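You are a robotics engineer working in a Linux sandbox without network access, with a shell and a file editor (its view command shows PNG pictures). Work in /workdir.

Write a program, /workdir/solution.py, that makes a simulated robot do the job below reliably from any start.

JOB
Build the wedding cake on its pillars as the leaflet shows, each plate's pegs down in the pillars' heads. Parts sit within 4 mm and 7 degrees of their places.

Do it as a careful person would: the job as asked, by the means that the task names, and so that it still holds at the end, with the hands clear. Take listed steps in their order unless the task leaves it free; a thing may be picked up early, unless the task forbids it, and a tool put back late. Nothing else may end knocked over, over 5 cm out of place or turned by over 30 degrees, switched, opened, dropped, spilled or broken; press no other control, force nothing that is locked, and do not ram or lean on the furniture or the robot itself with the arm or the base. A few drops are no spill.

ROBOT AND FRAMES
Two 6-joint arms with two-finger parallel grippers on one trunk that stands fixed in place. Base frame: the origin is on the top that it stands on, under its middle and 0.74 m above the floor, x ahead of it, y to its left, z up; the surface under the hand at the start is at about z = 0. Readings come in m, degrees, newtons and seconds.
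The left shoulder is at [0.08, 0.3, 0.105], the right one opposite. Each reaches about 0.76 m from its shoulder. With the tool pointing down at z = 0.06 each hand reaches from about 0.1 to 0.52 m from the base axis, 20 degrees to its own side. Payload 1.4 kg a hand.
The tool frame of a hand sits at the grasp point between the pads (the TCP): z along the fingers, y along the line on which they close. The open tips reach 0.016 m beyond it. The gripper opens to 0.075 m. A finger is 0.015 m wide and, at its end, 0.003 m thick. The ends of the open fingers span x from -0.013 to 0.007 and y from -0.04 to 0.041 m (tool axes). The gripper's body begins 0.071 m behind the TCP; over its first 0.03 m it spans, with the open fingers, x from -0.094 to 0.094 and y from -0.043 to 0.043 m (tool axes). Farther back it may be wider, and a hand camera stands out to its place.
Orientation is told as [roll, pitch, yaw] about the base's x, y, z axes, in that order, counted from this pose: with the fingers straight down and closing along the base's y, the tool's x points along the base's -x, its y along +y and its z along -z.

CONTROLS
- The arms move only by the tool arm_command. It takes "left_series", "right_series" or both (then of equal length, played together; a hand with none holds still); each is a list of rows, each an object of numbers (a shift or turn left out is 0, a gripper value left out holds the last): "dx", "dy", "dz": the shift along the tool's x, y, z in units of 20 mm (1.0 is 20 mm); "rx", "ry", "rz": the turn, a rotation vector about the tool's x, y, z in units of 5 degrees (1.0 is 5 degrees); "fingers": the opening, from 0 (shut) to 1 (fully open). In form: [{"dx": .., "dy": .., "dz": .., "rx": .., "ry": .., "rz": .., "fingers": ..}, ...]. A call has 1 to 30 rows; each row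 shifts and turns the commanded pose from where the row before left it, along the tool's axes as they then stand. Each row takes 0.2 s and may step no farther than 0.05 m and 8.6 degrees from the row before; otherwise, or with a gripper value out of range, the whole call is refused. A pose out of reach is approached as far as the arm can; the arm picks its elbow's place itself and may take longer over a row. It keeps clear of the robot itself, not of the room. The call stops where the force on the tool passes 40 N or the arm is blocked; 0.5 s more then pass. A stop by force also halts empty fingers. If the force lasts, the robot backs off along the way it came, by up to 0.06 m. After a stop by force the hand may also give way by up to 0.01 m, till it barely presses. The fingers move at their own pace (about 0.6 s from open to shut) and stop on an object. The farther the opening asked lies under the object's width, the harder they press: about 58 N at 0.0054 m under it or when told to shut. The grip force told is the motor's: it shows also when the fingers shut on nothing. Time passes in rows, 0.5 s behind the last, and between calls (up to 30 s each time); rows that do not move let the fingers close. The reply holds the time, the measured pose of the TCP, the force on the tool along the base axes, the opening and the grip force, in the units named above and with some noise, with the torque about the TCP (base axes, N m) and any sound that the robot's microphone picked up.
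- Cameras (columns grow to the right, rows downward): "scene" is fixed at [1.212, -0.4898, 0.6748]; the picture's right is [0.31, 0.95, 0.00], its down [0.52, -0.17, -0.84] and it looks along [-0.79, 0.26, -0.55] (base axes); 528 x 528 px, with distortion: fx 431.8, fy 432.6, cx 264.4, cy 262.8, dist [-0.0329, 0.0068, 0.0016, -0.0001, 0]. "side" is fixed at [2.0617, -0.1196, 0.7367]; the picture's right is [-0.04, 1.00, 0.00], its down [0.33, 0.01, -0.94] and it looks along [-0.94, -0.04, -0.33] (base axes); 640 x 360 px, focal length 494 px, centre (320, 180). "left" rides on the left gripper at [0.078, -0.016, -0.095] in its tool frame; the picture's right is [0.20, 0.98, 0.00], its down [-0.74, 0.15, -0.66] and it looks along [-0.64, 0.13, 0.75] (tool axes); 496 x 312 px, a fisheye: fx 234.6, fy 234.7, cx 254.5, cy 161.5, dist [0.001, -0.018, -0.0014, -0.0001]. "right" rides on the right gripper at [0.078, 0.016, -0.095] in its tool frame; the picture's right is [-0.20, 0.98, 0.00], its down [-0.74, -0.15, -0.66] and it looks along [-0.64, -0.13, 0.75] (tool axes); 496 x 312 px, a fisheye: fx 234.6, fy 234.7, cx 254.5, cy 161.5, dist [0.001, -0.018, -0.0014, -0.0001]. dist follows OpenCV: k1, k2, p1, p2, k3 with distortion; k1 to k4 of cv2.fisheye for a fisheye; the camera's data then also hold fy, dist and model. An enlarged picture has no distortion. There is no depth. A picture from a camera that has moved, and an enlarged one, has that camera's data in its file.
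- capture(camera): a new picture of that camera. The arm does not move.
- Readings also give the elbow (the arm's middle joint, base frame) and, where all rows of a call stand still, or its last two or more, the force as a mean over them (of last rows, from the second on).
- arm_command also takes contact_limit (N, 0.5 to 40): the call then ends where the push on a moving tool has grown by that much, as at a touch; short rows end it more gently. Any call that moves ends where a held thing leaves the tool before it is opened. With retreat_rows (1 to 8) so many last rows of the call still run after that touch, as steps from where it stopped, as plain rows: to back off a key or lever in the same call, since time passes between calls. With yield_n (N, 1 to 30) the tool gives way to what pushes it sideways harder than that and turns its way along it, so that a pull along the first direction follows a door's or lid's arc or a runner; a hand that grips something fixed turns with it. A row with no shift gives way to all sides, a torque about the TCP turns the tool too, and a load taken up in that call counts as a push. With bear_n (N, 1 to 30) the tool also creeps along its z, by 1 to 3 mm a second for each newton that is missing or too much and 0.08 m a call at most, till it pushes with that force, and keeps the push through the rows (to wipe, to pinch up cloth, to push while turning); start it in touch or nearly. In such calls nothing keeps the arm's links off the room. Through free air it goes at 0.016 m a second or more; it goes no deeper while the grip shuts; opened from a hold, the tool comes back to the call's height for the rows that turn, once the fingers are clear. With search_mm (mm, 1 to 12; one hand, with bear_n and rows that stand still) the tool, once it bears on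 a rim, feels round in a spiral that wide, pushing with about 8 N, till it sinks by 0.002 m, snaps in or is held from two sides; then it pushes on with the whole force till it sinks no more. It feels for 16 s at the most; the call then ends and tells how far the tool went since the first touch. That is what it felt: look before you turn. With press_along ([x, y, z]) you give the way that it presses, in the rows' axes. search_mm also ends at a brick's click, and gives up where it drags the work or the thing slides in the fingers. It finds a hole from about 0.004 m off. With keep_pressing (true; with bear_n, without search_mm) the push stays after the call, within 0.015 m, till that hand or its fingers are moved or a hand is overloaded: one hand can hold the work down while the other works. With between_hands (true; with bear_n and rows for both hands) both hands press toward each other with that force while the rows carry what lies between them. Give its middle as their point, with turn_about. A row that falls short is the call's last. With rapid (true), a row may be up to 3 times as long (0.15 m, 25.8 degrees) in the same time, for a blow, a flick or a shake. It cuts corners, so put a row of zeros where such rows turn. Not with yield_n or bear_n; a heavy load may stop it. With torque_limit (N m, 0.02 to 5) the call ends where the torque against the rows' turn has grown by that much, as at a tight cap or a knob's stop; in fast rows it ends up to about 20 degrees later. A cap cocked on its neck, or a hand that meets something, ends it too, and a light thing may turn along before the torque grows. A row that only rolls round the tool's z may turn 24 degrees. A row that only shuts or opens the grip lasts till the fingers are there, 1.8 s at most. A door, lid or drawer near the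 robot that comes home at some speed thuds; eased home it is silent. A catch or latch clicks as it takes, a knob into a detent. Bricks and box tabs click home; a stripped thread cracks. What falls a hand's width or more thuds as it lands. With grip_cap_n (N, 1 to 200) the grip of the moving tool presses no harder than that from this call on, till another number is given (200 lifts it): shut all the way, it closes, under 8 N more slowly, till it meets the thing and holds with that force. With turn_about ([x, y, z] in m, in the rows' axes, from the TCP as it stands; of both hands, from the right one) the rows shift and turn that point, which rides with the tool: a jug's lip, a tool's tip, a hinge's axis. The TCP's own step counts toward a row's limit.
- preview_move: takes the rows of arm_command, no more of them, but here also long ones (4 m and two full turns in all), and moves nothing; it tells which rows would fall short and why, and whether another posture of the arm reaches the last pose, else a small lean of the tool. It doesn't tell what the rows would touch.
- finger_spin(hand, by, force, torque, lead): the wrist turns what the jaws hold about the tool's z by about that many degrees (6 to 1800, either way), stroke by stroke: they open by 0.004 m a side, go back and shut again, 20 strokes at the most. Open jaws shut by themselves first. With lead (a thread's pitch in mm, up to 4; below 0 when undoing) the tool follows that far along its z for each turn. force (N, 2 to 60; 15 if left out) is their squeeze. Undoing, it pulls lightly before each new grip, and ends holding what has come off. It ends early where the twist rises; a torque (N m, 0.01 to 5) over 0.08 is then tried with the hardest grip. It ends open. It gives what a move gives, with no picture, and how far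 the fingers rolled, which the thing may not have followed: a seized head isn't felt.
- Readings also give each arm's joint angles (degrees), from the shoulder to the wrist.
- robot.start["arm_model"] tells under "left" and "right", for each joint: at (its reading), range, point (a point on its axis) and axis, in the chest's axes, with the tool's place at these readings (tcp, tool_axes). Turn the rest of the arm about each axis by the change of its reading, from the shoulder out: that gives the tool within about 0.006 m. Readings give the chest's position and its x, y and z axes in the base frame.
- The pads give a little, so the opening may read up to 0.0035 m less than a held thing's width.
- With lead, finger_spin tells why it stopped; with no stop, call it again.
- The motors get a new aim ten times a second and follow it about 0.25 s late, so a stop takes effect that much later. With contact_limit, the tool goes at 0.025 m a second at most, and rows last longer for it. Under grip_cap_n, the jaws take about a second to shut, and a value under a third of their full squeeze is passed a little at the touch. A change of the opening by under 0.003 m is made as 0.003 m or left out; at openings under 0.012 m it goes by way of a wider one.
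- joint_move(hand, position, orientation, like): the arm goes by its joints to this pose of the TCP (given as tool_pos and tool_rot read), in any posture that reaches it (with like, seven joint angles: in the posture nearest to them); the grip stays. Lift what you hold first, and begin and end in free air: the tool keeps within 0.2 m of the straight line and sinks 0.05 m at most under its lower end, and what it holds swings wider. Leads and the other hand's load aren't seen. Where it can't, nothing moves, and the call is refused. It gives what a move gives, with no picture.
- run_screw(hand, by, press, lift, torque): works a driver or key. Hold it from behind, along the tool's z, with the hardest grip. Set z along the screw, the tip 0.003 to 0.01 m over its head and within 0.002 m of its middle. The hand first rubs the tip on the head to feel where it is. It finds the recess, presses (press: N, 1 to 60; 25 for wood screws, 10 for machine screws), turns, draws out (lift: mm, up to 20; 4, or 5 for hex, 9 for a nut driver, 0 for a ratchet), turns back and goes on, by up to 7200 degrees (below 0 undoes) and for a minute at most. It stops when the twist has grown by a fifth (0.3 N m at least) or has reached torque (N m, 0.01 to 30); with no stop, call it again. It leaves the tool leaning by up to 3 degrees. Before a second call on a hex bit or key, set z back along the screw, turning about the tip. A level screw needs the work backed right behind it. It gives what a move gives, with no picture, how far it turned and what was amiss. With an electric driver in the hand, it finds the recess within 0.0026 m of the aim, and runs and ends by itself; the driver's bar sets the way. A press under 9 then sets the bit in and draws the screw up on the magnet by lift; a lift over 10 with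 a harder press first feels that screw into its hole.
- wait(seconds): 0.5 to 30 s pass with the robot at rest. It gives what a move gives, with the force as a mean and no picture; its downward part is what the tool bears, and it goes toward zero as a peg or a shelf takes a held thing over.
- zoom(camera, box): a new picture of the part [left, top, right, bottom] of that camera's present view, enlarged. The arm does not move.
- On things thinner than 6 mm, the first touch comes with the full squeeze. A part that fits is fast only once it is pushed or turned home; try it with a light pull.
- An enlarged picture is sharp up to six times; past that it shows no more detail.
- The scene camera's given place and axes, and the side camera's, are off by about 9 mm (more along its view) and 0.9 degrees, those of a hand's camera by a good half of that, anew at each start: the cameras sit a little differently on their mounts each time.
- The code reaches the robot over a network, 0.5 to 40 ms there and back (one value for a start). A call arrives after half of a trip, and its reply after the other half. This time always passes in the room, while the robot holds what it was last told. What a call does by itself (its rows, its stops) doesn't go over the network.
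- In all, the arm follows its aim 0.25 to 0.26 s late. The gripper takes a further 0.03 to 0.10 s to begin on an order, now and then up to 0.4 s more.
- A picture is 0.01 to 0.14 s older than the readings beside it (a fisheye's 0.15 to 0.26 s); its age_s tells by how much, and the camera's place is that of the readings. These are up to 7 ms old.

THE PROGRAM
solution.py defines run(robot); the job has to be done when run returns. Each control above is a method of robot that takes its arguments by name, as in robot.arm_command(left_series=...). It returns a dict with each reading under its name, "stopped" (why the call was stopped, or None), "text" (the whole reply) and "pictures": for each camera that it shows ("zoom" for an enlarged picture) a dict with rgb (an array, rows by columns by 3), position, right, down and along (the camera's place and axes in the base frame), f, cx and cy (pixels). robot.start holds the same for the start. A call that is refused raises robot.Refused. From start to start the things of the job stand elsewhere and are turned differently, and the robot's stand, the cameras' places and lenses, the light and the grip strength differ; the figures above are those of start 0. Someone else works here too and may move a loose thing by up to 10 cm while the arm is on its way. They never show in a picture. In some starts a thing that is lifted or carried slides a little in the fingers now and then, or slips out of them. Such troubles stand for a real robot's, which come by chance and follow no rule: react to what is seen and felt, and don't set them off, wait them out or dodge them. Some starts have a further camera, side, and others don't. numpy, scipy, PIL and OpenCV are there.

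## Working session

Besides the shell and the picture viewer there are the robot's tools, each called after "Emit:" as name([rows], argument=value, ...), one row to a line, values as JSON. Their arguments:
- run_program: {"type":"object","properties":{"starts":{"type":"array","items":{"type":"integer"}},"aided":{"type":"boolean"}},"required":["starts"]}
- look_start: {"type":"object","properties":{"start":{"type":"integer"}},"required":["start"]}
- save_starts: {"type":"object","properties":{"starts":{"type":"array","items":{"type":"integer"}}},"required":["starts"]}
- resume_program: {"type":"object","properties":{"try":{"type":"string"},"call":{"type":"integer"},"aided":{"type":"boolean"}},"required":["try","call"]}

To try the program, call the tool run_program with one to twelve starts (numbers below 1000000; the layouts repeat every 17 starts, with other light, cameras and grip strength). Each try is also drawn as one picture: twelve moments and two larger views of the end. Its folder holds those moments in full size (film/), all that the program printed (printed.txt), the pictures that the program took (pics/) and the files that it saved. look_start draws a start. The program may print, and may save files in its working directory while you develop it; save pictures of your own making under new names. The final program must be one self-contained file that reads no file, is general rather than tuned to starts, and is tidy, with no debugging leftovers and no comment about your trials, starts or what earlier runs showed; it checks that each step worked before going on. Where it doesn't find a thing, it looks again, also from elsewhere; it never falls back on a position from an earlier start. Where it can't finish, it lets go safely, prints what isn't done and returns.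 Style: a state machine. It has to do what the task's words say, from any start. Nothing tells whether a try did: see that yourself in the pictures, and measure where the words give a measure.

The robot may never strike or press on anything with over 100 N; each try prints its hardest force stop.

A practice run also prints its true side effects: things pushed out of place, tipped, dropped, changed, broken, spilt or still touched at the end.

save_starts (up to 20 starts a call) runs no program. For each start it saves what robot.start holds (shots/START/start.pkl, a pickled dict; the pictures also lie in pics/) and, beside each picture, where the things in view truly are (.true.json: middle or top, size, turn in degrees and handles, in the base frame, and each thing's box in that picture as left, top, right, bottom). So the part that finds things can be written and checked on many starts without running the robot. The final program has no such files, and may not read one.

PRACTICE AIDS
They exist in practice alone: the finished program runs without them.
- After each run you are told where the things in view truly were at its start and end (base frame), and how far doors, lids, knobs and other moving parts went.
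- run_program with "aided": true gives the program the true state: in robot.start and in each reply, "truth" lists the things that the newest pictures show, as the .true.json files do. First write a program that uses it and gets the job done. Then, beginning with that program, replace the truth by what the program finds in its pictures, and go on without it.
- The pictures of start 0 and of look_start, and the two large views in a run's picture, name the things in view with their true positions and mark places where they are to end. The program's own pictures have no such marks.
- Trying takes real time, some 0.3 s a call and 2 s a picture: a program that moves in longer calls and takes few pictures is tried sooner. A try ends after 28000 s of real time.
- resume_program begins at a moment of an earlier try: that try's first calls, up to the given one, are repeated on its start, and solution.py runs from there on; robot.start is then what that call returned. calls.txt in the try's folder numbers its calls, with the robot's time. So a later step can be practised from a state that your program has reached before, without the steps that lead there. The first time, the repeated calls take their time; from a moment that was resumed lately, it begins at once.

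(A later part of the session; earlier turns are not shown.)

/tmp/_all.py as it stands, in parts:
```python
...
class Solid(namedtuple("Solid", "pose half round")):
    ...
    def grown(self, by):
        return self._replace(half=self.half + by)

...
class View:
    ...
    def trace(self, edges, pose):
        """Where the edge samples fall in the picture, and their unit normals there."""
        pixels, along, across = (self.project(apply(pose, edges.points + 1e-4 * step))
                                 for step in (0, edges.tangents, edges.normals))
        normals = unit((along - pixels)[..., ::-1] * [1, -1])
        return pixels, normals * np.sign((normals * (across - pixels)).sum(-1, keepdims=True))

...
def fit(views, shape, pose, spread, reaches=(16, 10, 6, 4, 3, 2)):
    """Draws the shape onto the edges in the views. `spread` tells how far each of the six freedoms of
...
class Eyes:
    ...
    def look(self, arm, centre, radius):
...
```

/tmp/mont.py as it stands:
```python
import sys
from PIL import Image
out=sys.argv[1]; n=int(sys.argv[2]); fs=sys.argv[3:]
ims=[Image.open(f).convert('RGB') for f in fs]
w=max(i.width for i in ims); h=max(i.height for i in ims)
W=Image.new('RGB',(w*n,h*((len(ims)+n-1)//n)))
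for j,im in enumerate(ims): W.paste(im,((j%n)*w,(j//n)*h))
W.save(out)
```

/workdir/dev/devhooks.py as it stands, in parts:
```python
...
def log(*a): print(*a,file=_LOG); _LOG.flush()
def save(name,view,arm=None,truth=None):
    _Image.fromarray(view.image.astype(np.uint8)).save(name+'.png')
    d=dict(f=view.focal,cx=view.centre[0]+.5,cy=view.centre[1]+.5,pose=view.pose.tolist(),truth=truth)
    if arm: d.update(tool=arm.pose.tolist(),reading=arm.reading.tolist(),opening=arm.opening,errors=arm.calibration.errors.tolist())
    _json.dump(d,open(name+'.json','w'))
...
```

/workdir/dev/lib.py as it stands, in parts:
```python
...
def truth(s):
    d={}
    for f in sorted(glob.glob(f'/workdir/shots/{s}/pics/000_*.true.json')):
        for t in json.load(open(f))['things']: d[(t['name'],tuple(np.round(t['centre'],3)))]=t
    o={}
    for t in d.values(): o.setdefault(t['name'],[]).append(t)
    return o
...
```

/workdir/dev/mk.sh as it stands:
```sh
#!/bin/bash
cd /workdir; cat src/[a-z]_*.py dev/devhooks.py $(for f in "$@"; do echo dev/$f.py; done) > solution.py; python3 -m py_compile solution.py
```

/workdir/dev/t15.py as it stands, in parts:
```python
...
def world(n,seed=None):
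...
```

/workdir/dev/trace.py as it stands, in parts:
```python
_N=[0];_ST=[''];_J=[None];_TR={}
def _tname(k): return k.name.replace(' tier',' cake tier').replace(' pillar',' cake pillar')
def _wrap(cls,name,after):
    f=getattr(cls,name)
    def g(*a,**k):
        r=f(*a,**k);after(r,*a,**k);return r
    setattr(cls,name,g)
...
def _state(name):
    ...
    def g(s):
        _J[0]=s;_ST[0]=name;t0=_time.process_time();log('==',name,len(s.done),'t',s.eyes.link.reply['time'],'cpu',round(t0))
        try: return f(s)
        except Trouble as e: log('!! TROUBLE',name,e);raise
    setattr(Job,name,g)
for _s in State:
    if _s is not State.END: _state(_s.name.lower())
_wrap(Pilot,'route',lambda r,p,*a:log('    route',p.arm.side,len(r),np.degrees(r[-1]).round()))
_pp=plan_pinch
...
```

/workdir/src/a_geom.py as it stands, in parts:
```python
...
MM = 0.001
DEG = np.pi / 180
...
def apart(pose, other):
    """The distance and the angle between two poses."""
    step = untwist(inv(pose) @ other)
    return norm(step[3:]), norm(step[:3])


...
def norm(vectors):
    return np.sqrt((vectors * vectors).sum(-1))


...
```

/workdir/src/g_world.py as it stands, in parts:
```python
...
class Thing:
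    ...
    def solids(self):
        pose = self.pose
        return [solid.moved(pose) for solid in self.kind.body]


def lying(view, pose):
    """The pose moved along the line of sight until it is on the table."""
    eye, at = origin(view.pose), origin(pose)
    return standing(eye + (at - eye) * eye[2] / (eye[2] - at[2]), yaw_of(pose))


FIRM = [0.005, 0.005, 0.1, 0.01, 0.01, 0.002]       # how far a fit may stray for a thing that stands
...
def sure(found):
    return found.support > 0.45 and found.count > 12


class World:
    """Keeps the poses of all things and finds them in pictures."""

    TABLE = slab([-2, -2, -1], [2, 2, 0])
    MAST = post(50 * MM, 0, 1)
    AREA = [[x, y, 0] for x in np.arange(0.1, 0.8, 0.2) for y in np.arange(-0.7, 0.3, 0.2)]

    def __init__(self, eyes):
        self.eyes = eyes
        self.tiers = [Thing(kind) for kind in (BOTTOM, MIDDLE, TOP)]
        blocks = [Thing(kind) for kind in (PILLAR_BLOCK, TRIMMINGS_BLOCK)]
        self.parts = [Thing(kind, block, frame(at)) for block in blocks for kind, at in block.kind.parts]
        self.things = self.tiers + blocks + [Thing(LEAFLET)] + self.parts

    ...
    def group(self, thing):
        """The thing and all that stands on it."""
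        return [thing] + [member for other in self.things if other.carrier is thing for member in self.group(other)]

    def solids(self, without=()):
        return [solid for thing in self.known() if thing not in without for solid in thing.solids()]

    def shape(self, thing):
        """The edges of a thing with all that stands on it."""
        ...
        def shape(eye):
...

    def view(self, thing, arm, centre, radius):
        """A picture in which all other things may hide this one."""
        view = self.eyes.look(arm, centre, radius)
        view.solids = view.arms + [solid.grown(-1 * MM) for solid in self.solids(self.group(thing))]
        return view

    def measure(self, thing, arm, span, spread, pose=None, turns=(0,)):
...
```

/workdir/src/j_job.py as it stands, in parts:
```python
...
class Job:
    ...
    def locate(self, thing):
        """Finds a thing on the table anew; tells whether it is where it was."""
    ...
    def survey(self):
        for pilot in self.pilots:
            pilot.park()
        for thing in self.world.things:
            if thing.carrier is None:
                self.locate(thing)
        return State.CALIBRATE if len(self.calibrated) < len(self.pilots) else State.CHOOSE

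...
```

```bash
cd /workdir && df -h . | tail -1; nproc; free -g | head -2; du -sh runs/012_start13/pics; python3 - <<'E'
import sys;sys.path.insert(0,'dev')
from lib import *
for n in range(17):
    t=truth(n)
    print(n,[(k.split()[0],t[k][0]['yaw'],np.round(t[k][0]['centre'][:2],2).tolist()) for k in ('bottom cake tier','middle cake tier','top cake tier','pillar block','trimmings block','leaflet') if k in t])
E
ls runs/ ; ls runs/012_start13/pics | head -8
```

```text
/dev/vda        252G  2.3G   79G   3% /
2
               total        used        free      shared  buff/cache   available
Mem:               3           0           3           0           0           3
65M	runs/012_start13/pics
0 [('bottom', 133.0, [0.38, -0.16]), ('middle', 138.0, [0.6, -0.28]), ('top', 131.0, [0.46, -0.39]), ('pillar', 132.0, [0.26, 0.05]), ('trimmings', 139.0, [0.16, -0.06]), ('leaflet', 147.0, [0.39, -0.64])]
1 [('bottom', 130.0, [0.36, -0.14]), ('middle', 140.0, [0.61, -0.28]), ('top', 137.0, [0.44, -0.37]), ('pillar', 133.0, [0.23, 0.09]), ('trimmings', 143.0, [0.15, -0.02]), ('leaflet', 122.0, [0.39, -0.64])]
2 [('bottom', 138.0, [0.38, -0.16]), ('middle', 134.0, [0.63, -0.3]), ('top', 110.0, [0.47, -0.42]), ('pillar', 151.0, [0.26, 0.1]), ('trimmings', 134.0, [0.12, -0.12]), ('leaflet', 144.0, [0.29, -0.56])]
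3 [('bottom', 135.0, [0.35, -0.16]), ('middle', 132.0, [0.6, -0.28]), ('top', 130.0, [0.46, -0.39]), ('pillar', 142.0, [0.24, 0.1]), ('trimmings', 115.0, [0.12, 0.02]), ('leaflet', 134.0, [0.4, -0.59])]
4 [('bottom', 146.0, [0.4, -0.15]), ('middle', 135.0, [0.65, -0.33]), ('top', 136.0, [0.48, -0.41]), ('pillar', 127.0, [0.24, 0.08]), ('trimmings', 151.0, [0.15, -0.06]), ('leaflet', 121.0, [0.29, -0.54])]
5 [('bottom', 132.0, [0.37, -0.2]), ('middle', 142.0, [0.66, -0.32]), ('top', 127.0, [0.48, -0.44]), ('pillar', 132.0, [0.24, 0.07]), ('trimmings', 109.0, [0.15, -0.07]), ('leaflet', 139.0, [0.28, -0.52])]
6 [('bottom', 130.0, [0.38, -0.16]), ('middle', 125.0, [0.65, -0.32]), ('top', 140.0, [0.47, -0.4]), ('pillar', 121.0, [0.25, 0.1]), ('trimmings', 123.0, [0.12, -0.07]), ('leaflet', 131.0, [0.37, -0.61])]
7 [('bottom', 142.0, [0.36, -0.19]), ('middle', 138.0, [0.62, -0.31]), ('top', 142.0, [0.49, -0.42]), ('pillar', 151.0, [0.25, 0.1]), ('trimmings', 162.0, [0.15, -0.04]), ('leaflet', 133.0, [0.25, -0.54])]
8 [('bottom', 133.0, [0.38, -0.18]), ('middle', 143.0, [0.66, -0.33]), ('top', 146.0, [0.45, -0.44]), ('pillar', 145.0, [0.28, 0.08]), ('trimmings', 153.0, [0.12, -0.13]), ('leaflet', 139.0, [0.32, -0.64])]
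9 [('bottom', 131.0, [0.41, -0.12]), ('middle', 139.0, [0.6, -0.28]), ('top', 114.0, [0.45, -0.41]), ('pillar', 122.0, [0.25, 0.1]), ('trimmings', 131.0, [0.19, -0.16]), ('leaflet', 121.0, [0.34, -0.63])]
10 [('bottom', 133.0, [0.38, -0.16]), ('middle', 138.0, [0.64, -0.34]), ('top', 136.0, [0.47, -0.43]), ('pillar', 118.0, [0.25, 0.1]), ('trimmings', 120.0, [0.17, -0.04]), ('leaflet', 133.0, [0.39, -0.63])]
11 [('bottom', 133.0, [0.41, -0.14]), ('middle', 136.0, [0.61, -0.3]), ('top', 131.0, [0.5, -0.43]), ('pillar', 133.0, [0.25, 0.1]), ('trimmings', 109.0, [0.15, -0.02]), ('leaflet', 148.0, [0.3, -0.57])]
12 [('bottom', 140.0, [0.34, -0.13]), ('middle', 132.0, [0.58, -0.27]), ('top', 131.0, [0.38, -0.42]), ('pillar', 144.0, [0.24, 0.11]), ('trimmings', 121.0, [0.14, 0.01]), ('leaflet', 136.0, [0.29, -0.64])]
13 [('bottom', 134.0, [0.38, -0.12]), ('middle', 139.0, [0.58, -0.26]), ('top', 136.0, [0.43, -0.36]), ('pillar', 140.0, [0.26, 0.09]), ('trimmings', 102.0, [0.17, -0.01]), ('leaflet', 151.0, [0.39, -0.64])]
14 [('bottom', 144.0, [0.37, -0.12]), ('middle', 131.0, [0.62, -0.28]), ('top', 123.0, [0.46, -0.4]), ('pillar', 136.0, [0.24, 0.12]), ('trimmings', 153.0, [0.14, 0.04]), ('leaflet', 131.0, [0.3, -0.61])]
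15 [('bottom', 130.0, [0.37, -0.2]), ('middle', 135.0, [0.62, -0.32]), ('top', 113.0, [0.44, -0.44]), ('pillar', 142.0, [0.26, 0.1]), ('trimmings', 113.0, [0.21, -0.04]), ('leaflet', 136.0, [0.31, -0.6])]
16 [('bottom', 137.0, [0.4, -0.11]), ('middle', 141.0, [0.6, -0.3]), ('top', 135.0, [0.43, -0.36]), ('pillar', 152.0, [0.26, 0.09]), ('trimmings', 128.0, [0.12, -0.11]), ('leaflet', 141.0, [0.35, -0.61])]
002_start13
003_start11
004_start0
005_start16
006_start16
007_start16
007_start3
008_start0
008_start12
008_start13
009_start12
010_start13
011_start13
012_start13
000_left.json
000_left.png
000_right.json
000_right.png
000_scene.json
000_scene.png
000_side.json
000_side.png
```

```bash
cd /workdir && python3 - <<'E'
s=open('src/j_job.py').read()
s=s.replace("""        for thing in self.world.things:
            if thing.carrier is None:
                self.locate(thing)
""","""        overview = self.eyes.look(None, *World.OVERVIEW)
        for thing in self.world.things:
            if thing.carrier is None and not self.world.unmoved(thing, overview):
                self.locate(thing)
""")
open('src/j_job.py','w').write(s)
s=open('src/g_world.py').read()
s=s.replace("""    AREA = [[""","""    OVERVIEW = np.array([0.4, -0.22, 0.08]), 0.4
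    AREA = [[""")
s=s.replace('''    def view(self, thing, arm, centre, radius):
        """A picture in which all other things may hide this one."""
        view = self.eyes.look(arm, centre, radius)
        view.solids = view.arms + [solid.grown(-1 * MM) for solid in self.solids(self.group(thing))]
        return view
''','''    def screened(self, view, thing):
        """The view, with all other things set to hide this one."""
        view.solids = view.arms + [solid.grown(-1 * MM) for solid in self.solids(self.group(thing))]
        return view

    def view(self, thing, arm, centre, radius):
        return self.screened(self.eyes.look(arm, centre, radius), thing)

    def unmoved(self, thing, view):
        if thing.local is None:
            return False
        found = fit([self.screened(view, thing)], self.shape(thing), thing.pose, FIRM, (4, 3, 2))
        off, askew = apart(lying(view, found.pose), thing.pose)
        return sure(found) and off < 7 * MM and askew < 3 * DEG
''')
open('src/g_world.py','w').write(s)
s=open('dev/trace.py').read()
s=s.replace("        except Trouble as e: log('!! TROUBLE',name,e);raise","""        except Trouble as e:
            log('!! TROUBLE',name,e)
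            for c in ('scene','left','right'):
                r=s.eyes.link.robot.capture(camera=c);_N[0]+=1;_Image.fromarray(r['pictures'][c]['rgb']).save(f'{_N[0]:03d}_TROUBLE_{c}.jpg');_watch(r)
            raise""")
s+='''
_SEEN={}
def _watch(r):
    T=r.get('truth') or []
    for t in T:
        k=t['name'];c=np.array(t['centre'])
        if 'pillar' in k and 'block' not in k: continue
        if k in _SEEN and norm(c-_SEEN[k][0])>.004 and not any(_tname(x.kind)==k and x.carrier in _J[0].arms for x in _J[0].world.things): log('   ## truth moved',k,_SEEN[k],'->',c,t['yaw'],'tilt',t['tilt'],'t',r.get('time'))
        _SEEN[k]=(c,t['yaw'])
_wrap(Link,'call',lambda r,*a,**k:_watch(r))
_wrap(World,'unmoved',lambda r,w,t,v:r or log('   not unmoved',t.kind.name))
'''
open('dev/trace.py','w').write(s)
E
dev/mk.sh trace
```

```text
(no output)
```

Emit:
run_program(starts=[0,1,2,9,12,16], aided=true)

```text
start 0: the program ran to its end; ended at 313 s after 263 calls; force stops 0; side effects: cake middle is still touched; picture: runs/013_start0/film.png
truly, at the start (base frame, m): bottom cake tier middle [0.376, -0.157, 0.036], turned 133.0 degrees; middle cake tier middle [0.599, -0.284, 0.034], turned 138.0 degrees; top cake tier middle [0.46, -0.392, 0.031], turned 131.0 degrees; tall cake pillar middle [0.278, -0.017, 0.048], turned -48.0 degrees; tall cake pillar middle [0.238, 0.028, 0.048], turned -48.0 degrees; tall cake pillar middle [0.198, 0.073, 0.048], turned -48.0 degrees; short cake pillar middle [0.323, 0.023, 0.04], turned -48.0 degrees; short cake pillar middle [0.283, 0.068, 0.04], turned -48.0 degrees; short cake pillar middle [0.243, 0.113, 0.04], turned -48.0 degrees; rose posy middle [0.198, -0.094, 0.04], turned -41.0 degrees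; heart topper middle [0.13, -0.035, 0.048], turned 139.0 degrees; pillar block middle [0.261, 0.048, 0.016], turned 132.0 degrees; leaflet middle [0.388, -0.636, 0.133], turned 147.0 degrees; trimmings block middle [0.164, -0.065, 0.016], turned 139.0 degrees
truly, at the end (base frame, m): bottom cake tier middle [0.376, -0.157, 0.036], turned 133.0 degrees; middle cake tier middle [0.496, -0.159, 0.197], turned 135.0 degrees; top cake tier middle [0.46, -0.392, 0.031], turned 131.0 degrees; tall cake pillar middle [0.364, -0.103, 0.089], turned -67.0 degrees; tall cake pillar middle [0.337, -0.195, 0.089], turned -86.0 degrees; tall cake pillar middle [0.429, -0.173, 0.089], turned -101.0 degrees; short cake pillar middle [0.323, 0.023, 0.04], turned -48.0 degrees; short cake pillar middle [0.283, 0.068, 0.04], turned -48.0 degrees; short cake pillar middle [0.243, 0.113, 0.04], turned -48.0 degrees; rose posy middle [0.376, -0.157, 0.081], turned -77.0 degrees; heart topper middle [0.13, -0.035, 0.048], turned 139.0 degrees; pillar block middle [0.261, 0.048, 0.016], turned 132.0 degrees; trimmings block middle [0.164, -0.065, 0.016], turned 139.0 degrees; leaflet middle [0.388, -0.636, 0.133], turned 147.0 degrees
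Trouble in HAND_OVER: the middle tier is not where it was.
Not done: middle tier, short pillar, short pillar, short pillar, top tier, heart topper

start 1: the program ran to its end; ended at 557 s after 491 calls; force stops 0; side effects: cake top is still touched; picture: runs/013_start1/film.png
truly, at the start (base frame, m): bottom cake tier middle [0.359, -0.142, 0.036], turned 130.0 degrees; middle cake tier middle [0.613, -0.281, 0.034], turned 140.0 degrees; top cake tier middle [0.444, -0.372, 0.031], turned 137.0 degrees; tall cake pillar middle [0.254, 0.025, 0.048], turned -47.0 degrees; tall cake pillar middle [0.212, 0.069, 0.048], turned -47.0 degrees; tall cake pillar middle [0.171, 0.112, 0.048], turned -47.0 degrees; short cake pillar middle [0.297, 0.066, 0.04], turned -47.0 degrees; short cake pillar middle [0.256, 0.11, 0.04], turned -47.0 degrees; short cake pillar middle [0.215, 0.153, 0.04], turned -47.0 degrees; rose posy middle [0.182, -0.044, 0.04], turned -37.0 degrees; heart topper middle [0.109, 0.01, 0.048], turned 143.0 degrees; pillar block middle [0.234, 0.089, 0.016], turned 133.0 degrees; leaflet middle [0.388, -0.64, 0.133], turned 122.0 degrees; trimmings block middle [0.146, -0.017, 0.016], turned 143.0 degrees
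truly, at the end (base frame, m): bottom cake tier middle [0.359, -0.142, 0.036], turned 130.0 degrees; middle cake tier middle [0.36, -0.141, 0.15], turned 131.0 degrees; top cake tier middle [0.505, -0.257, 0.287], turned 178.0 degrees; tall cake pillar middle [0.318, -0.177, 0.089], turned -80.0 degrees; tall cake pillar middle [0.349, -0.088, 0.089], turned -70.0 degrees; tall cake pillar middle [0.411, -0.16, 0.089], turned -98.0 degrees; short cake pillar middle [0.353, -0.108, 0.192], turned -69.0 degrees; short cake pillar middle [0.334, -0.164, 0.192], turned -90.0 degrees; short cake pillar middle [0.392, -0.153, 0.192], turned -96.0 degrees; rose posy middle [0.359, -0.141, 0.081], turned -19.0 degrees; heart topper middle [0.109, 0.01, 0.048], turned 144.0 degrees; leaflet middle [0.388, -0.64, 0.133], turned 122.0 degrees; trimmings block middle [0.146, -0.017, 0.016], turned 144.0 degrees; pillar block middle [0.234, 0.089, 0.016], turned 133.0 degrees
Trouble in HAND_OVER: the top tier is not where it was.
Not done: top tier, heart topper

start 2: the program ran to its end; ended at 546 s after 481 calls; force stops 0; side effects: none; picture: runs/013_start2/film.png
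truly, at the start (base frame, m): bottom cake tier middle [0.383, -0.16, 0.036], turned 138.0 degrees; middle cake tier middle [0.63, -0.297, 0.034], turned 134.0 degrees; top cake tier middle [0.473, -0.422, 0.031], turned 110.0 degrees; tall cake pillar middle [0.3, 0.046, 0.048], turned -29.0 degrees; tall cake pillar middle [0.247, 0.075, 0.048], turned -29.0 degrees; tall cake pillar middle [0.195, 0.105, 0.048], turned -29.0 degrees; short cake pillar middle [0.329, 0.099, 0.04], turned -29.0 degrees; short cake pillar middle [0.277, 0.128, 0.04], turned -29.0 degrees; short cake pillar middle [0.224, 0.157, 0.04], turned -29.0 degrees; rose posy middle [0.146, -0.155, 0.04], turned -46.0 degrees; heart topper middle [0.084, -0.09, 0.048], turned 134.0 degrees; pillar block middle [0.262, 0.102, 0.016], turned 151.0 degrees; leaflet middle [0.294, -0.558, 0.133], turned 144.0 degrees; trimmings block middle [0.115, -0.123, 0.016], turned 134.0 degrees
truly, at the end (base frame, m): bottom cake tier middle [0.383, -0.16, 0.036], turned 138.0 degrees; middle cake tier middle [0.384, -0.161, 0.15], turned 137.0 degrees; top cake tier middle [0.473, -0.422, 0.031], turned 110.0 degrees; tall cake pillar middle [0.437, -0.172, 0.089], turned -63.0 degrees; tall cake pillar middle [0.346, -0.201, 0.089], turned -73.0 degrees; tall cake pillar middle [0.367, -0.108, 0.089], turned -25.0 degrees; short cake pillar middle [0.418, -0.169, 0.192], turned -63.0 degrees; short cake pillar middle [0.361, -0.186, 0.192], turned -72.0 degrees; short cake pillar middle [0.374, -0.129, 0.192], turned -73.0 degrees; rose posy middle [0.383, -0.16, 0.081], turned -22.0 degrees; heart topper middle [0.084, -0.09, 0.048], turned 134.0 degrees; trimmings block middle [0.115, -0.123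, 0.016], turned 134.0 degrees; pillar block middle [0.262, 0.102, 0.016], turned 151.0 degrees; leaflet middle [0.294, -0.558, 0.133], turned 144.0 degrees
Trouble in CHECK: the short pillar does not sit in its place.
Not done: short pillar, top tier, heart topper

start 9: the program ran to its end; ended at 127 s after 93 calls; force stops 0; side effects: none; picture: runs/013_start9/film.png
truly, at the start (base frame, m): bottom cake tier middle [0.412, -0.123, 0.036], turned 131.0 degrees; middle cake tier middle [0.602, -0.278, 0.034], turned 139.0 degrees; top cake tier middle [0.446, -0.407, 0.031], turned 114.0 degrees; tall cake pillar middle [0.258, 0.038, 0.048], turned -58.0 degrees; tall cake pillar middle [0.226, 0.088, 0.048], turned -58.0 degrees; tall cake pillar middle [0.194, 0.139, 0.048], turned -58.0 degrees; short cake pillar middle [0.308, 0.07, 0.04], turned -58.0 degrees; short cake pillar middle [0.276, 0.12, 0.04], turned -58.0 degrees; short cake pillar middle [0.244, 0.171, 0.04], turned -58.0 degrees; rose posy middle [0.222, -0.193, 0.04], turned -49.0 degrees; heart topper middle [0.162, -0.125, 0.048], turned 131.0 degrees; pillar block middle [0.251, 0.104, 0.016], turned 122.0 degrees; trimmings block middle [0.192, -0.159, 0.016], turned 131.0 degrees; leaflet middle [0.336, -0.629, 0.133], turned 121.0 degrees
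truly, at the end (base frame, m): bottom cake tier middle [0.412, -0.123, 0.036], turned 131.0 degrees; middle cake tier middle [0.602, -0.278, 0.034], turned 139.0 degrees; top cake tier middle [0.446, -0.407, 0.031], turned 114.0 degrees; tall cake pillar middle [0.258, 0.038, 0.048], turned -58.0 degrees; tall cake pillar middle [0.226, 0.088, 0.048], turned -58.0 degrees; tall cake pillar middle [0.194, 0.139, 0.048], turned -58.0 degrees; short cake pillar middle [0.308, 0.07, 0.04], turned -58.0 degrees; short cake pillar middle [0.276, 0.12, 0.04], turned -58.0 degrees; short cake pillar middle [0.244, 0.171, 0.04], turned -58.0 degrees; rose posy middle [0.222, -0.193, 0.04], turned -49.0 degrees; heart topper middle [0.162, -0.125, 0.048], turned 131.0 degrees; trimmings block middle [0.192, -0.159, 0.016], turned 131.0 degrees; pillar block middle [0.251, 0.104, 0.016], turned 122.0 degrees; leaflet middle [0.336, -0.629, 0.133], turned 121.0 degrees
Trouble in PICK: the right arm stopped: out of reach.
Not done: rose posy, tall pillar, tall pillar, tall pillar, middle tier, short pillar, short pillar, short pillar, top tier, heart topper

start 12: the program ran to its end; ended at 173 s after 131 calls; force stops 0; side effects: none; picture: runs/013_start12/film.png
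truly, at the start (base frame, m): bottom cake tier middle [0.343, -0.127, 0.036], turned 140.0 degrees; middle cake tier middle [0.583, -0.271, 0.034], turned 132.0 degrees; top cake tier middle [0.378, -0.421, 0.031], turned 131.0 degrees; tall cake pillar middle [0.266, 0.052, 0.048], turned -36.0 degrees; tall cake pillar middle [0.218, 0.088, 0.048], turned -36.0 degrees; tall cake pillar middle [0.169, 0.123, 0.048], turned -36.0 degrees; short cake pillar middle [0.301, 0.101, 0.04], turned -36.0 degrees; short cake pillar middle [0.253, 0.136, 0.04], turned -36.0 degrees; short cake pillar middle [0.205, 0.172, 0.04], turned -36.0 degrees; rose posy middle [0.158, -0.026, 0.04], turned -59.0 degrees; heart topper middle [0.112, 0.052, 0.048], turned 121.0 degrees; pillar block middle [0.235, 0.112, 0.016], turned 144.0 degrees; leaflet middle [0.286, -0.641, 0.133], turned 136.0 degrees; trimmings block middle [0.135, 0.013, 0.016], turned 121.0 degrees
truly, at the end (base frame, m): bottom cake tier middle [0.343, -0.127, 0.036], turned 140.0 degrees; middle cake tier middle [0.583, -0.271, 0.034], turned 132.0 degrees; top cake tier middle [0.378, -0.421, 0.031], turned 131.0 degrees; tall cake pillar middle [0.266, 0.052, 0.048], turned -36.0 degrees; tall cake pillar middle [0.218, 0.088, 0.048], turned -36.0 degrees; tall cake pillar middle [0.169, 0.123, 0.048], turned -36.0 degrees; short cake pillar middle [0.301, 0.101, 0.04], turned -36.0 degrees; short cake pillar middle [0.253, 0.136, 0.04], turned -36.0 degrees; short cake pillar middle [0.205, 0.172, 0.04], turned -36.0 degrees; rose posy middle [0.342, -0.127, 0.081], turned -101.0 degrees; heart topper middle [0.112, 0.052, 0.048], turned 121.0 degrees; pillar block middle [0.235, 0.112, 0.016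], turned 144.0 degrees; trimmings block middle [0.135, 0.013, 0.016], turned 121.0 degrees
Trouble in PICK: the left arm stopped: out of reach.
Not done: tall pillar, tall pillar, tall pillar, middle tier, short pillar, short pillar, short pillar, top tier, heart topper

start 16: the program ran to its end; ended at 673 s after 593 calls; force stops 0; side effects: none; picture: runs/013_start16/film.png
truly, at the start (base frame, m): bottom cake tier middle [0.395, -0.109, 0.036], turned 137.0 degrees; middle cake tier middle [0.605, -0.301, 0.034], turned 141.0 degrees; top cake tier middle [0.428, -0.364, 0.031], turned 135.0 degrees; tall cake pillar middle [0.301, 0.037, 0.048], turned -28.0 degrees; tall cake pillar middle [0.248, 0.066, 0.048], turned -28.0 degrees; tall cake pillar middle [0.195, 0.094, 0.048], turned -28.0 degrees; short cake pillar middle [0.329, 0.09, 0.04], turned -28.0 degrees; short cake pillar middle [0.277, 0.118, 0.04], turned -28.0 degrees; short cake pillar middle [0.224, 0.147, 0.04], turned -28.0 degrees; rose posy middle [0.149, -0.146, 0.04], turned -52.0 degrees; heart topper middle [0.093, -0.076, 0.048], turned 128.0 degrees; pillar block middle [0.262, 0.092, 0.016], turned 152.0 degrees; leaflet middle [0.347, -0.611, 0.133], turned 141.0 degrees; trimmings block middle [0.121, -0.111, 0.016], turned 128.0 degrees
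truly, at the end (base frame, m): bottom cake tier middle [0.395, -0.109, 0.036], turned 137.0 degrees; middle cake tier middle [0.395, -0.111, 0.15], turned 137.0 degrees; top cake tier middle [0.393, -0.11, 0.242], turned -103.0 degrees; tall cake pillar middle [0.449, -0.122, 0.089], turned -52.0 degrees; tall cake pillar middle [0.379, -0.057, 0.089], turned -43.0 degrees; tall cake pillar middle [0.358, -0.15, 0.089], turned -85.0 degrees; short cake pillar middle [0.428, -0.118, 0.192], turned -52.0 degrees; short cake pillar middle [0.385, -0.078, 0.192], turned -54.0 degrees; short cake pillar middle [0.372, -0.136, 0.192], turned -76.0 degrees; rose posy middle [0.395, -0.109, 0.081], turned -23.0 degrees; heart topper middle [0.393, -0.11, 0.289], turned 48.0 degrees; leaflet middle [0.347, -0.611, 0.133], turned 141.0 degrees
The cake is built.
```

```bash
cd /workdir; for d in runs/013*; do echo "### $d"; grep -A1 "TROUBLE\|##\|PINCH" $d/log.txt | grep -v "play\|^--\|route" | cut -c1-220; tail -1 $d/log.txt | cut -c1-150; done
```

```text
### runs/013_start0
    PINCH slope 35.0 up 0.8 (np.float64(0.0), np.float64(0.13))
   ## truth moved middle cake tier (array([ 0.601, -0.281,  0.034]), 139.0) -> [ 0.607 -0.275  0.037] 138.0 tilt 7 t 292.1
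!! TROUBLE hand_over the middle tier is not where it was
== recover 4 t 312.2 cpu 42
== give_up 4 t 312.2 cpu 42
### runs/013_start1
    PINCH slope 35.0 up 0.8 (np.float64(0.0), np.float64(0.13))
   ## truth moved middle cake tier (array([ 0.615, -0.279,  0.034]), 140.0) -> [ 0.618 -0.272  0.037] 140.0 tilt 7 t 305.9
    PINCH slope 30.0 up -0.9 (np.float64(0.0), np.float64(0.17))
   ## truth moved top cake tier (array([ 0.448, -0.373,  0.031]), 139.0) -> [ 0.461 -0.379  0.038] 139.0 tilt 16 t 536.0
!! TROUBLE hand_over the top tier is not where it was
== recover 8 t 557.2 cpu 68
== give_up 8 t 557.2 cpu 68
### runs/013_start12
!! TROUBLE pick the left arm stopped: out of reach
== recover 1 t 172.8 cpu 31
== give_up 1 t 172.8 cpu 31
### runs/013_start16
    PINCH slope 35.0 up 0.8 (np.float64(0.0), np.float64(0.13))
   ## truth moved middle cake tier (array([ 0.605, -0.299,  0.034]), 142.0) -> [ 0.612 -0.292  0.038] 141.0 tilt 11 t 323.0
    PINCH slope 30.0 up -0.9 (np.float64(0.0), np.float64(0.17))
   ## truth moved top cake tier (array([ 0.43 , -0.365,  0.031]), 135.0) -> [ 0.44  -0.374  0.037] 133.0 tilt 16 t 563.9
== inspect 10 t 673.4 cpu 77
### runs/013_start2
   ## truth moved rose posy (array([ 0.383, -0.16 ,  0.085]), -22.0) -> [ 0.383 -0.16   0.081] -22.0 tilt 0 t 147.1
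    PINCH slope 35.0 up 0.8 (np.float64(0.0), np.float64(0.13))
   ## truth moved middle cake tier (array([ 0.63 , -0.296,  0.034]), 133.0) -> [ 0.638 -0.287  0.038] 132.0 tilt 11 t 327.7
!! TROUBLE check the short pillar does not sit in its place
== recover 7 t 545.4 cpu 67
== give_up 7 t 545.4 cpu 67
### runs/013_start9
!! TROUBLE pick the right arm stopped: out of reach
== recover 0 t 127.2 cpu 31
== give_up 0 t 127.2 cpu 31
```

```bash
cd /workdir/runs; for n in 0 1 2 9 12; do echo "### $n"; grep -B7 "TROUBLE" 013_start$n/log.txt | cut -c1-230; done; python3 /tmp/mont.py /tmp/a.png 3 $(ls 013_start0/*hand_over*.jpg | tail -2) $(ls 013_start1/*hand_over*.jpg | tail -2) $(ls 013_start2/*check*.jpg | tail -2)
```

```text
### 0
      play1  right t 304.2 p [ 463.4 -238.3  178.6] read-cmd [ 0.5 -0.6 -4.6] [-0.54  0.6   0.41] F [2.9, -2.4, -4.4] T [-0.31, 0.06, 0.07] w 0.0045 58.2 
   066_hand_over_middle_tier_right s=0.66 n=224 [ 500.5 -150.5  163.6] yaw 14.2 lean 1.12 d [ 0.5  0.1 -0.5] [-0.07  0.33 -1.2 ] TRUE [5. 9. 0.] yaw 135.0 tilt 0 inhand [ 31.2 -19.1  89.2]
    route left 2 [ -18.   47.   82.  -54.  166. -100.]
      play25 24 left t 310.8 p [515.3  -7.3 176.6] read-cmd [0.  0.8 0.6] [-0.04  0.06  0.11] F [-9.1, 2.3, 1.2] T [0.02, -0.05, -0.03] w 0.0243 0.0 
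      play1  left t 311.5 p [515.1  -7.9 176.2] read-cmd [-0.1  1.1  1. ] [-0.07  0.22  0.13] F [-1.2, 0.5, 0.5] T [-0.01, -0.02, -0.01] w 0.0243 0.1 
      play1  left t 312.2 p [515.1  -7.9 176.1] read-cmd [-0.1  1.1  0.9] [-0.07  0.22  0.13] F [-1.0, -0.1, -0.5] T [-0.01, -0.03, 0.03] w 0.0243 0.1 
   067_hand_over_middle_tier_left s=0.16 n=237 [ 490.2 -149.2  161.4] yaw 13.7 lean 2.11 d [-10.1   1.3  -2.4] [-0.66  0.75 -0.42] TRUE [-5. 11. -2.] yaw 135.0 tilt 1 
!! TROUBLE hand_over the middle tier is not where it was
### 1
   106_hand_over_top_tier_right s=0.68 n=181 [ 497.9 -249.2  259.7] yaw 20.1 lean 2.51 d [-0.1  0.2 -1.1] [-0.31  0.4  20.08] TRUE [-6.  8.  3.] yaw 178.0 tilt 4 inhand [-30.5  12.5  68.8]
    route left 1 [-55.  17. 103. -35.  75. -92.]
      play17 24 left t 554.9 p [ 411.3 -176.2  278.8] read-cmd [ 1.1 -1.1  2.6] [ 0.31 -0.04  0.15] F [-2.0, 4.9, -0.3] T [0.12, 0.03, -0.08] w 0.0238 0.1 
      play1  left t 555.8 p [ 411.2 -174.7  273.3] read-cmd [ 1.8 -0.5 -0.1] [ 0.12 -0.06  0.22] F [-0.6, 0.0, 2.9] T [0.07, 0.04, 0.06] w 0.0238 0.0 
      play1  left t 556.5 p [ 410.3 -175.4  276.1] read-cmd [ 1.6 -0.5  0.3] [-0.28 -0.23  0.18] F [-1.3, 2.2, -3.3] T [-0.03, -0.08, -0.01] w 0.0238 0.0 
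      play1  left t 557.2 p [ 410.3 -175.5  275.9] read-cmd [ 1.6 -0.6  0.1] [-0.28 -0.23  0.18] F [-0.3, 1.3, 0.0] T [-0.02, -0.01, -0.02] w 0.0238 0.2 
   107_hand_over_top_tier_left s=0.28 n=207 [ 517.9 -264.6  258.7] yaw 22.0 lean 2.08 d [ 20.1 -15.4  -0.6] [ 0.11 -0.52  1.91] TRUE [14. -7.  3.] yaw 178.0 tilt 5 
!! TROUBLE hand_over the top tier is not where it was
### 2
      play1  right t 541.0 p [ 420.5 -172.5  213.5] read-cmd [ 1.5  1.2 -0.2] [ 1.01 -0.72  0.27] F [-2.2, -1.7, -2.6] T [0.02, -0.07, 0.05] w 0.022 16.4 
      play3 38 right t 542.8 p [ 420.3 -172.5  213.8] read-cmd [1.3 1.2 0.1] [ 1.08 -0.7   0.23] F [0.9, 1.3, 1.1] T [-0.01, 0.04, -0.01] w 0.038 0.2 
      play7  right t 544.7 p [ 420.4 -173.4  271.4] read-cmd [ 0.5 -0.9 -2.2] [ 0.19 -0.34 -0.13] F [-2.9, -0.9, -4.0] T [0.06, -0.03, 0.06] w 0.038 0.0 
== check 7 t 544.7 cpu 66
      play1  right t 545.4 p [ 420.4 -173.4  271.5] read-cmd [ 0.5 -0.9 -2.1] [ 0.19 -0.34 -0.13] F [-2.5, -1.3, -2.6] T [0.02, -0.03, 0.0] w 0.038 0.0 
   107_check_middle_tier_right s=0.60 n=494 [ 386.  -163.2  114.8] yaw 16.3 lean 0.28 d [-0.2  0.7 -0.1] [-0.11 -0.04 -0.13] TRUE [ 2. -2. -2.] yaw 137.0 tilt 0 
   108_check_short_pillar_right s=0.61 n=95 [ 422.6 -170.8  180. ] yaw 115.9 lean 0.37 d [ 3.3  0.3 -1.7] [-0.15 -0.43  0.  ] TRUE [ 5. -2. -3.] yaw -63.0 tilt 0 
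!! TROUBLE check the short pillar does not sit in its place
### 9
      play10 58 right t 122.1 p [ 223.2 -203.8  132.2] read-cmd [-1.9  0.6  0.2] [ 0.14  0.11 -0.16] F [1.8, 0.0, 2.6] T [0.01, 0.09, 0.07] w 0.058 0.1 
      play1  right t 123.0 p [ 224.8 -204.6  131.6] read-cmd [-2.   0.3 -0.2] [0.25 0.31 0.09] F [-2.6, 0.5, -2.0] T [-0.04, -0.02, -0.06] w 0.058 0.1 
      play1  right t 123.7 p [ 224.9 -204.7  131.6] read-cmd [-1.9  0.2 -0.2] [ 0.17  0.26 -0.07] F [-2.0, 0.0, -1.5] T [-0.03, 0.05, -0.03] w 0.058 0.0 
   037_pick_trimmings_block_right s=0.65 n=267 [ 195.6 -170.4    0.2] yaw 132.1 lean 0.69 d [0.2 0.1 0.2] [-0.49  0.48  0.97] TRUE [  4. -11.  19.] yaw 131.0 tilt 0 
      play5  right t 125.5 p [ 228.5 -204.1   97.8] read-cmd [ 0.2 -0.6  0.4] [ 0.26  0.14 -0.2 ] F [0.2, -0.3, 2.4] T [-0.04, 0.07, -0.02] w 0.058 0.0 
      play1  right t 126.2 p [ 227.5 -203.9   97.9] read-cmd [ 1.2 -1.3  1.1] [ 0.3  -0.08 -0.14] F [2.0, 0.3, 3.0] T [0.03, -0.04, 0.05] w 0.058 0.1 
      play3  right t 127.2 p [ 226.4 -203.    87.7] read-cmd [0. 0. 0.] [0. 0. 0.] F [0.3, 0.5, 1.0] T [-0.02, 0.06, -0.03] w 0.058 0.0 
!! TROUBLE pick the right arm stopped: out of reach
### 12
      play1  left t 167.2 p [183.2 125.  149.3] read-cmd [-0.4 -0.7  0.7] [0.13 0.22 0.11] F [0.1, -2.6, 2.6] T [0.02, -0.03, 0.01] w 0.0381 0.0 
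   042_pick_pillar_block_left s=0.77 n=836 [249.2 115.    1.2] yaw 143.9 lean 0.32 d [-0.2  1.2  1.2] [0.29 0.13 0.19] TRUE [14.  3. 20.] yaw 144.0 tilt 0 
      play5  left t 169.2 p [183.6 126.4 114.4] read-cmd [-0.2  0.  -0.3] [-0.08  0.4   0.25] F [0.3, -1.7, 2.5] T [0.03, 0.06, 0.0] w 0.0381 0.1 
      play1  left t 169.9 p [182.9 125.2 115. ] read-cmd [-0.5 -0.5 -0.6] [-0.06  0.1  -0.02] F [-1.6, 1.4, -1.2] T [0.13, -0.03, -0.04] w 0.0381 0.1 
      play3  left t 171.1 p [182.5 125.   93.1] read-cmd [-1.  -1.2  0.1] [-0.12 -0.15 -0.15] F [0.7, 0.1, 1.2] T [0.06, 0.02, 0.0] w 0.0381 0.0 
      play1  left t 171.8 p [184.1 125.8  91.8] read-cmd [-0.1 -1.  -0.5] [0.16 0.11 0.27] F [-1.4, 1.6, -1.2] T [0.01, -0.03, 0.0] w 0.0381 0.1 
      play2  left t 172.8 p [183.2 125.8  84.4] read-cmd [0. 0. 0.] [0. 0. 0.] F [0.4, -1.2, 1.9] T [0.03, -0.01, 0.04] w 0.0381 0.1 
!! TROUBLE pick the left arm stopped: out of reach
```

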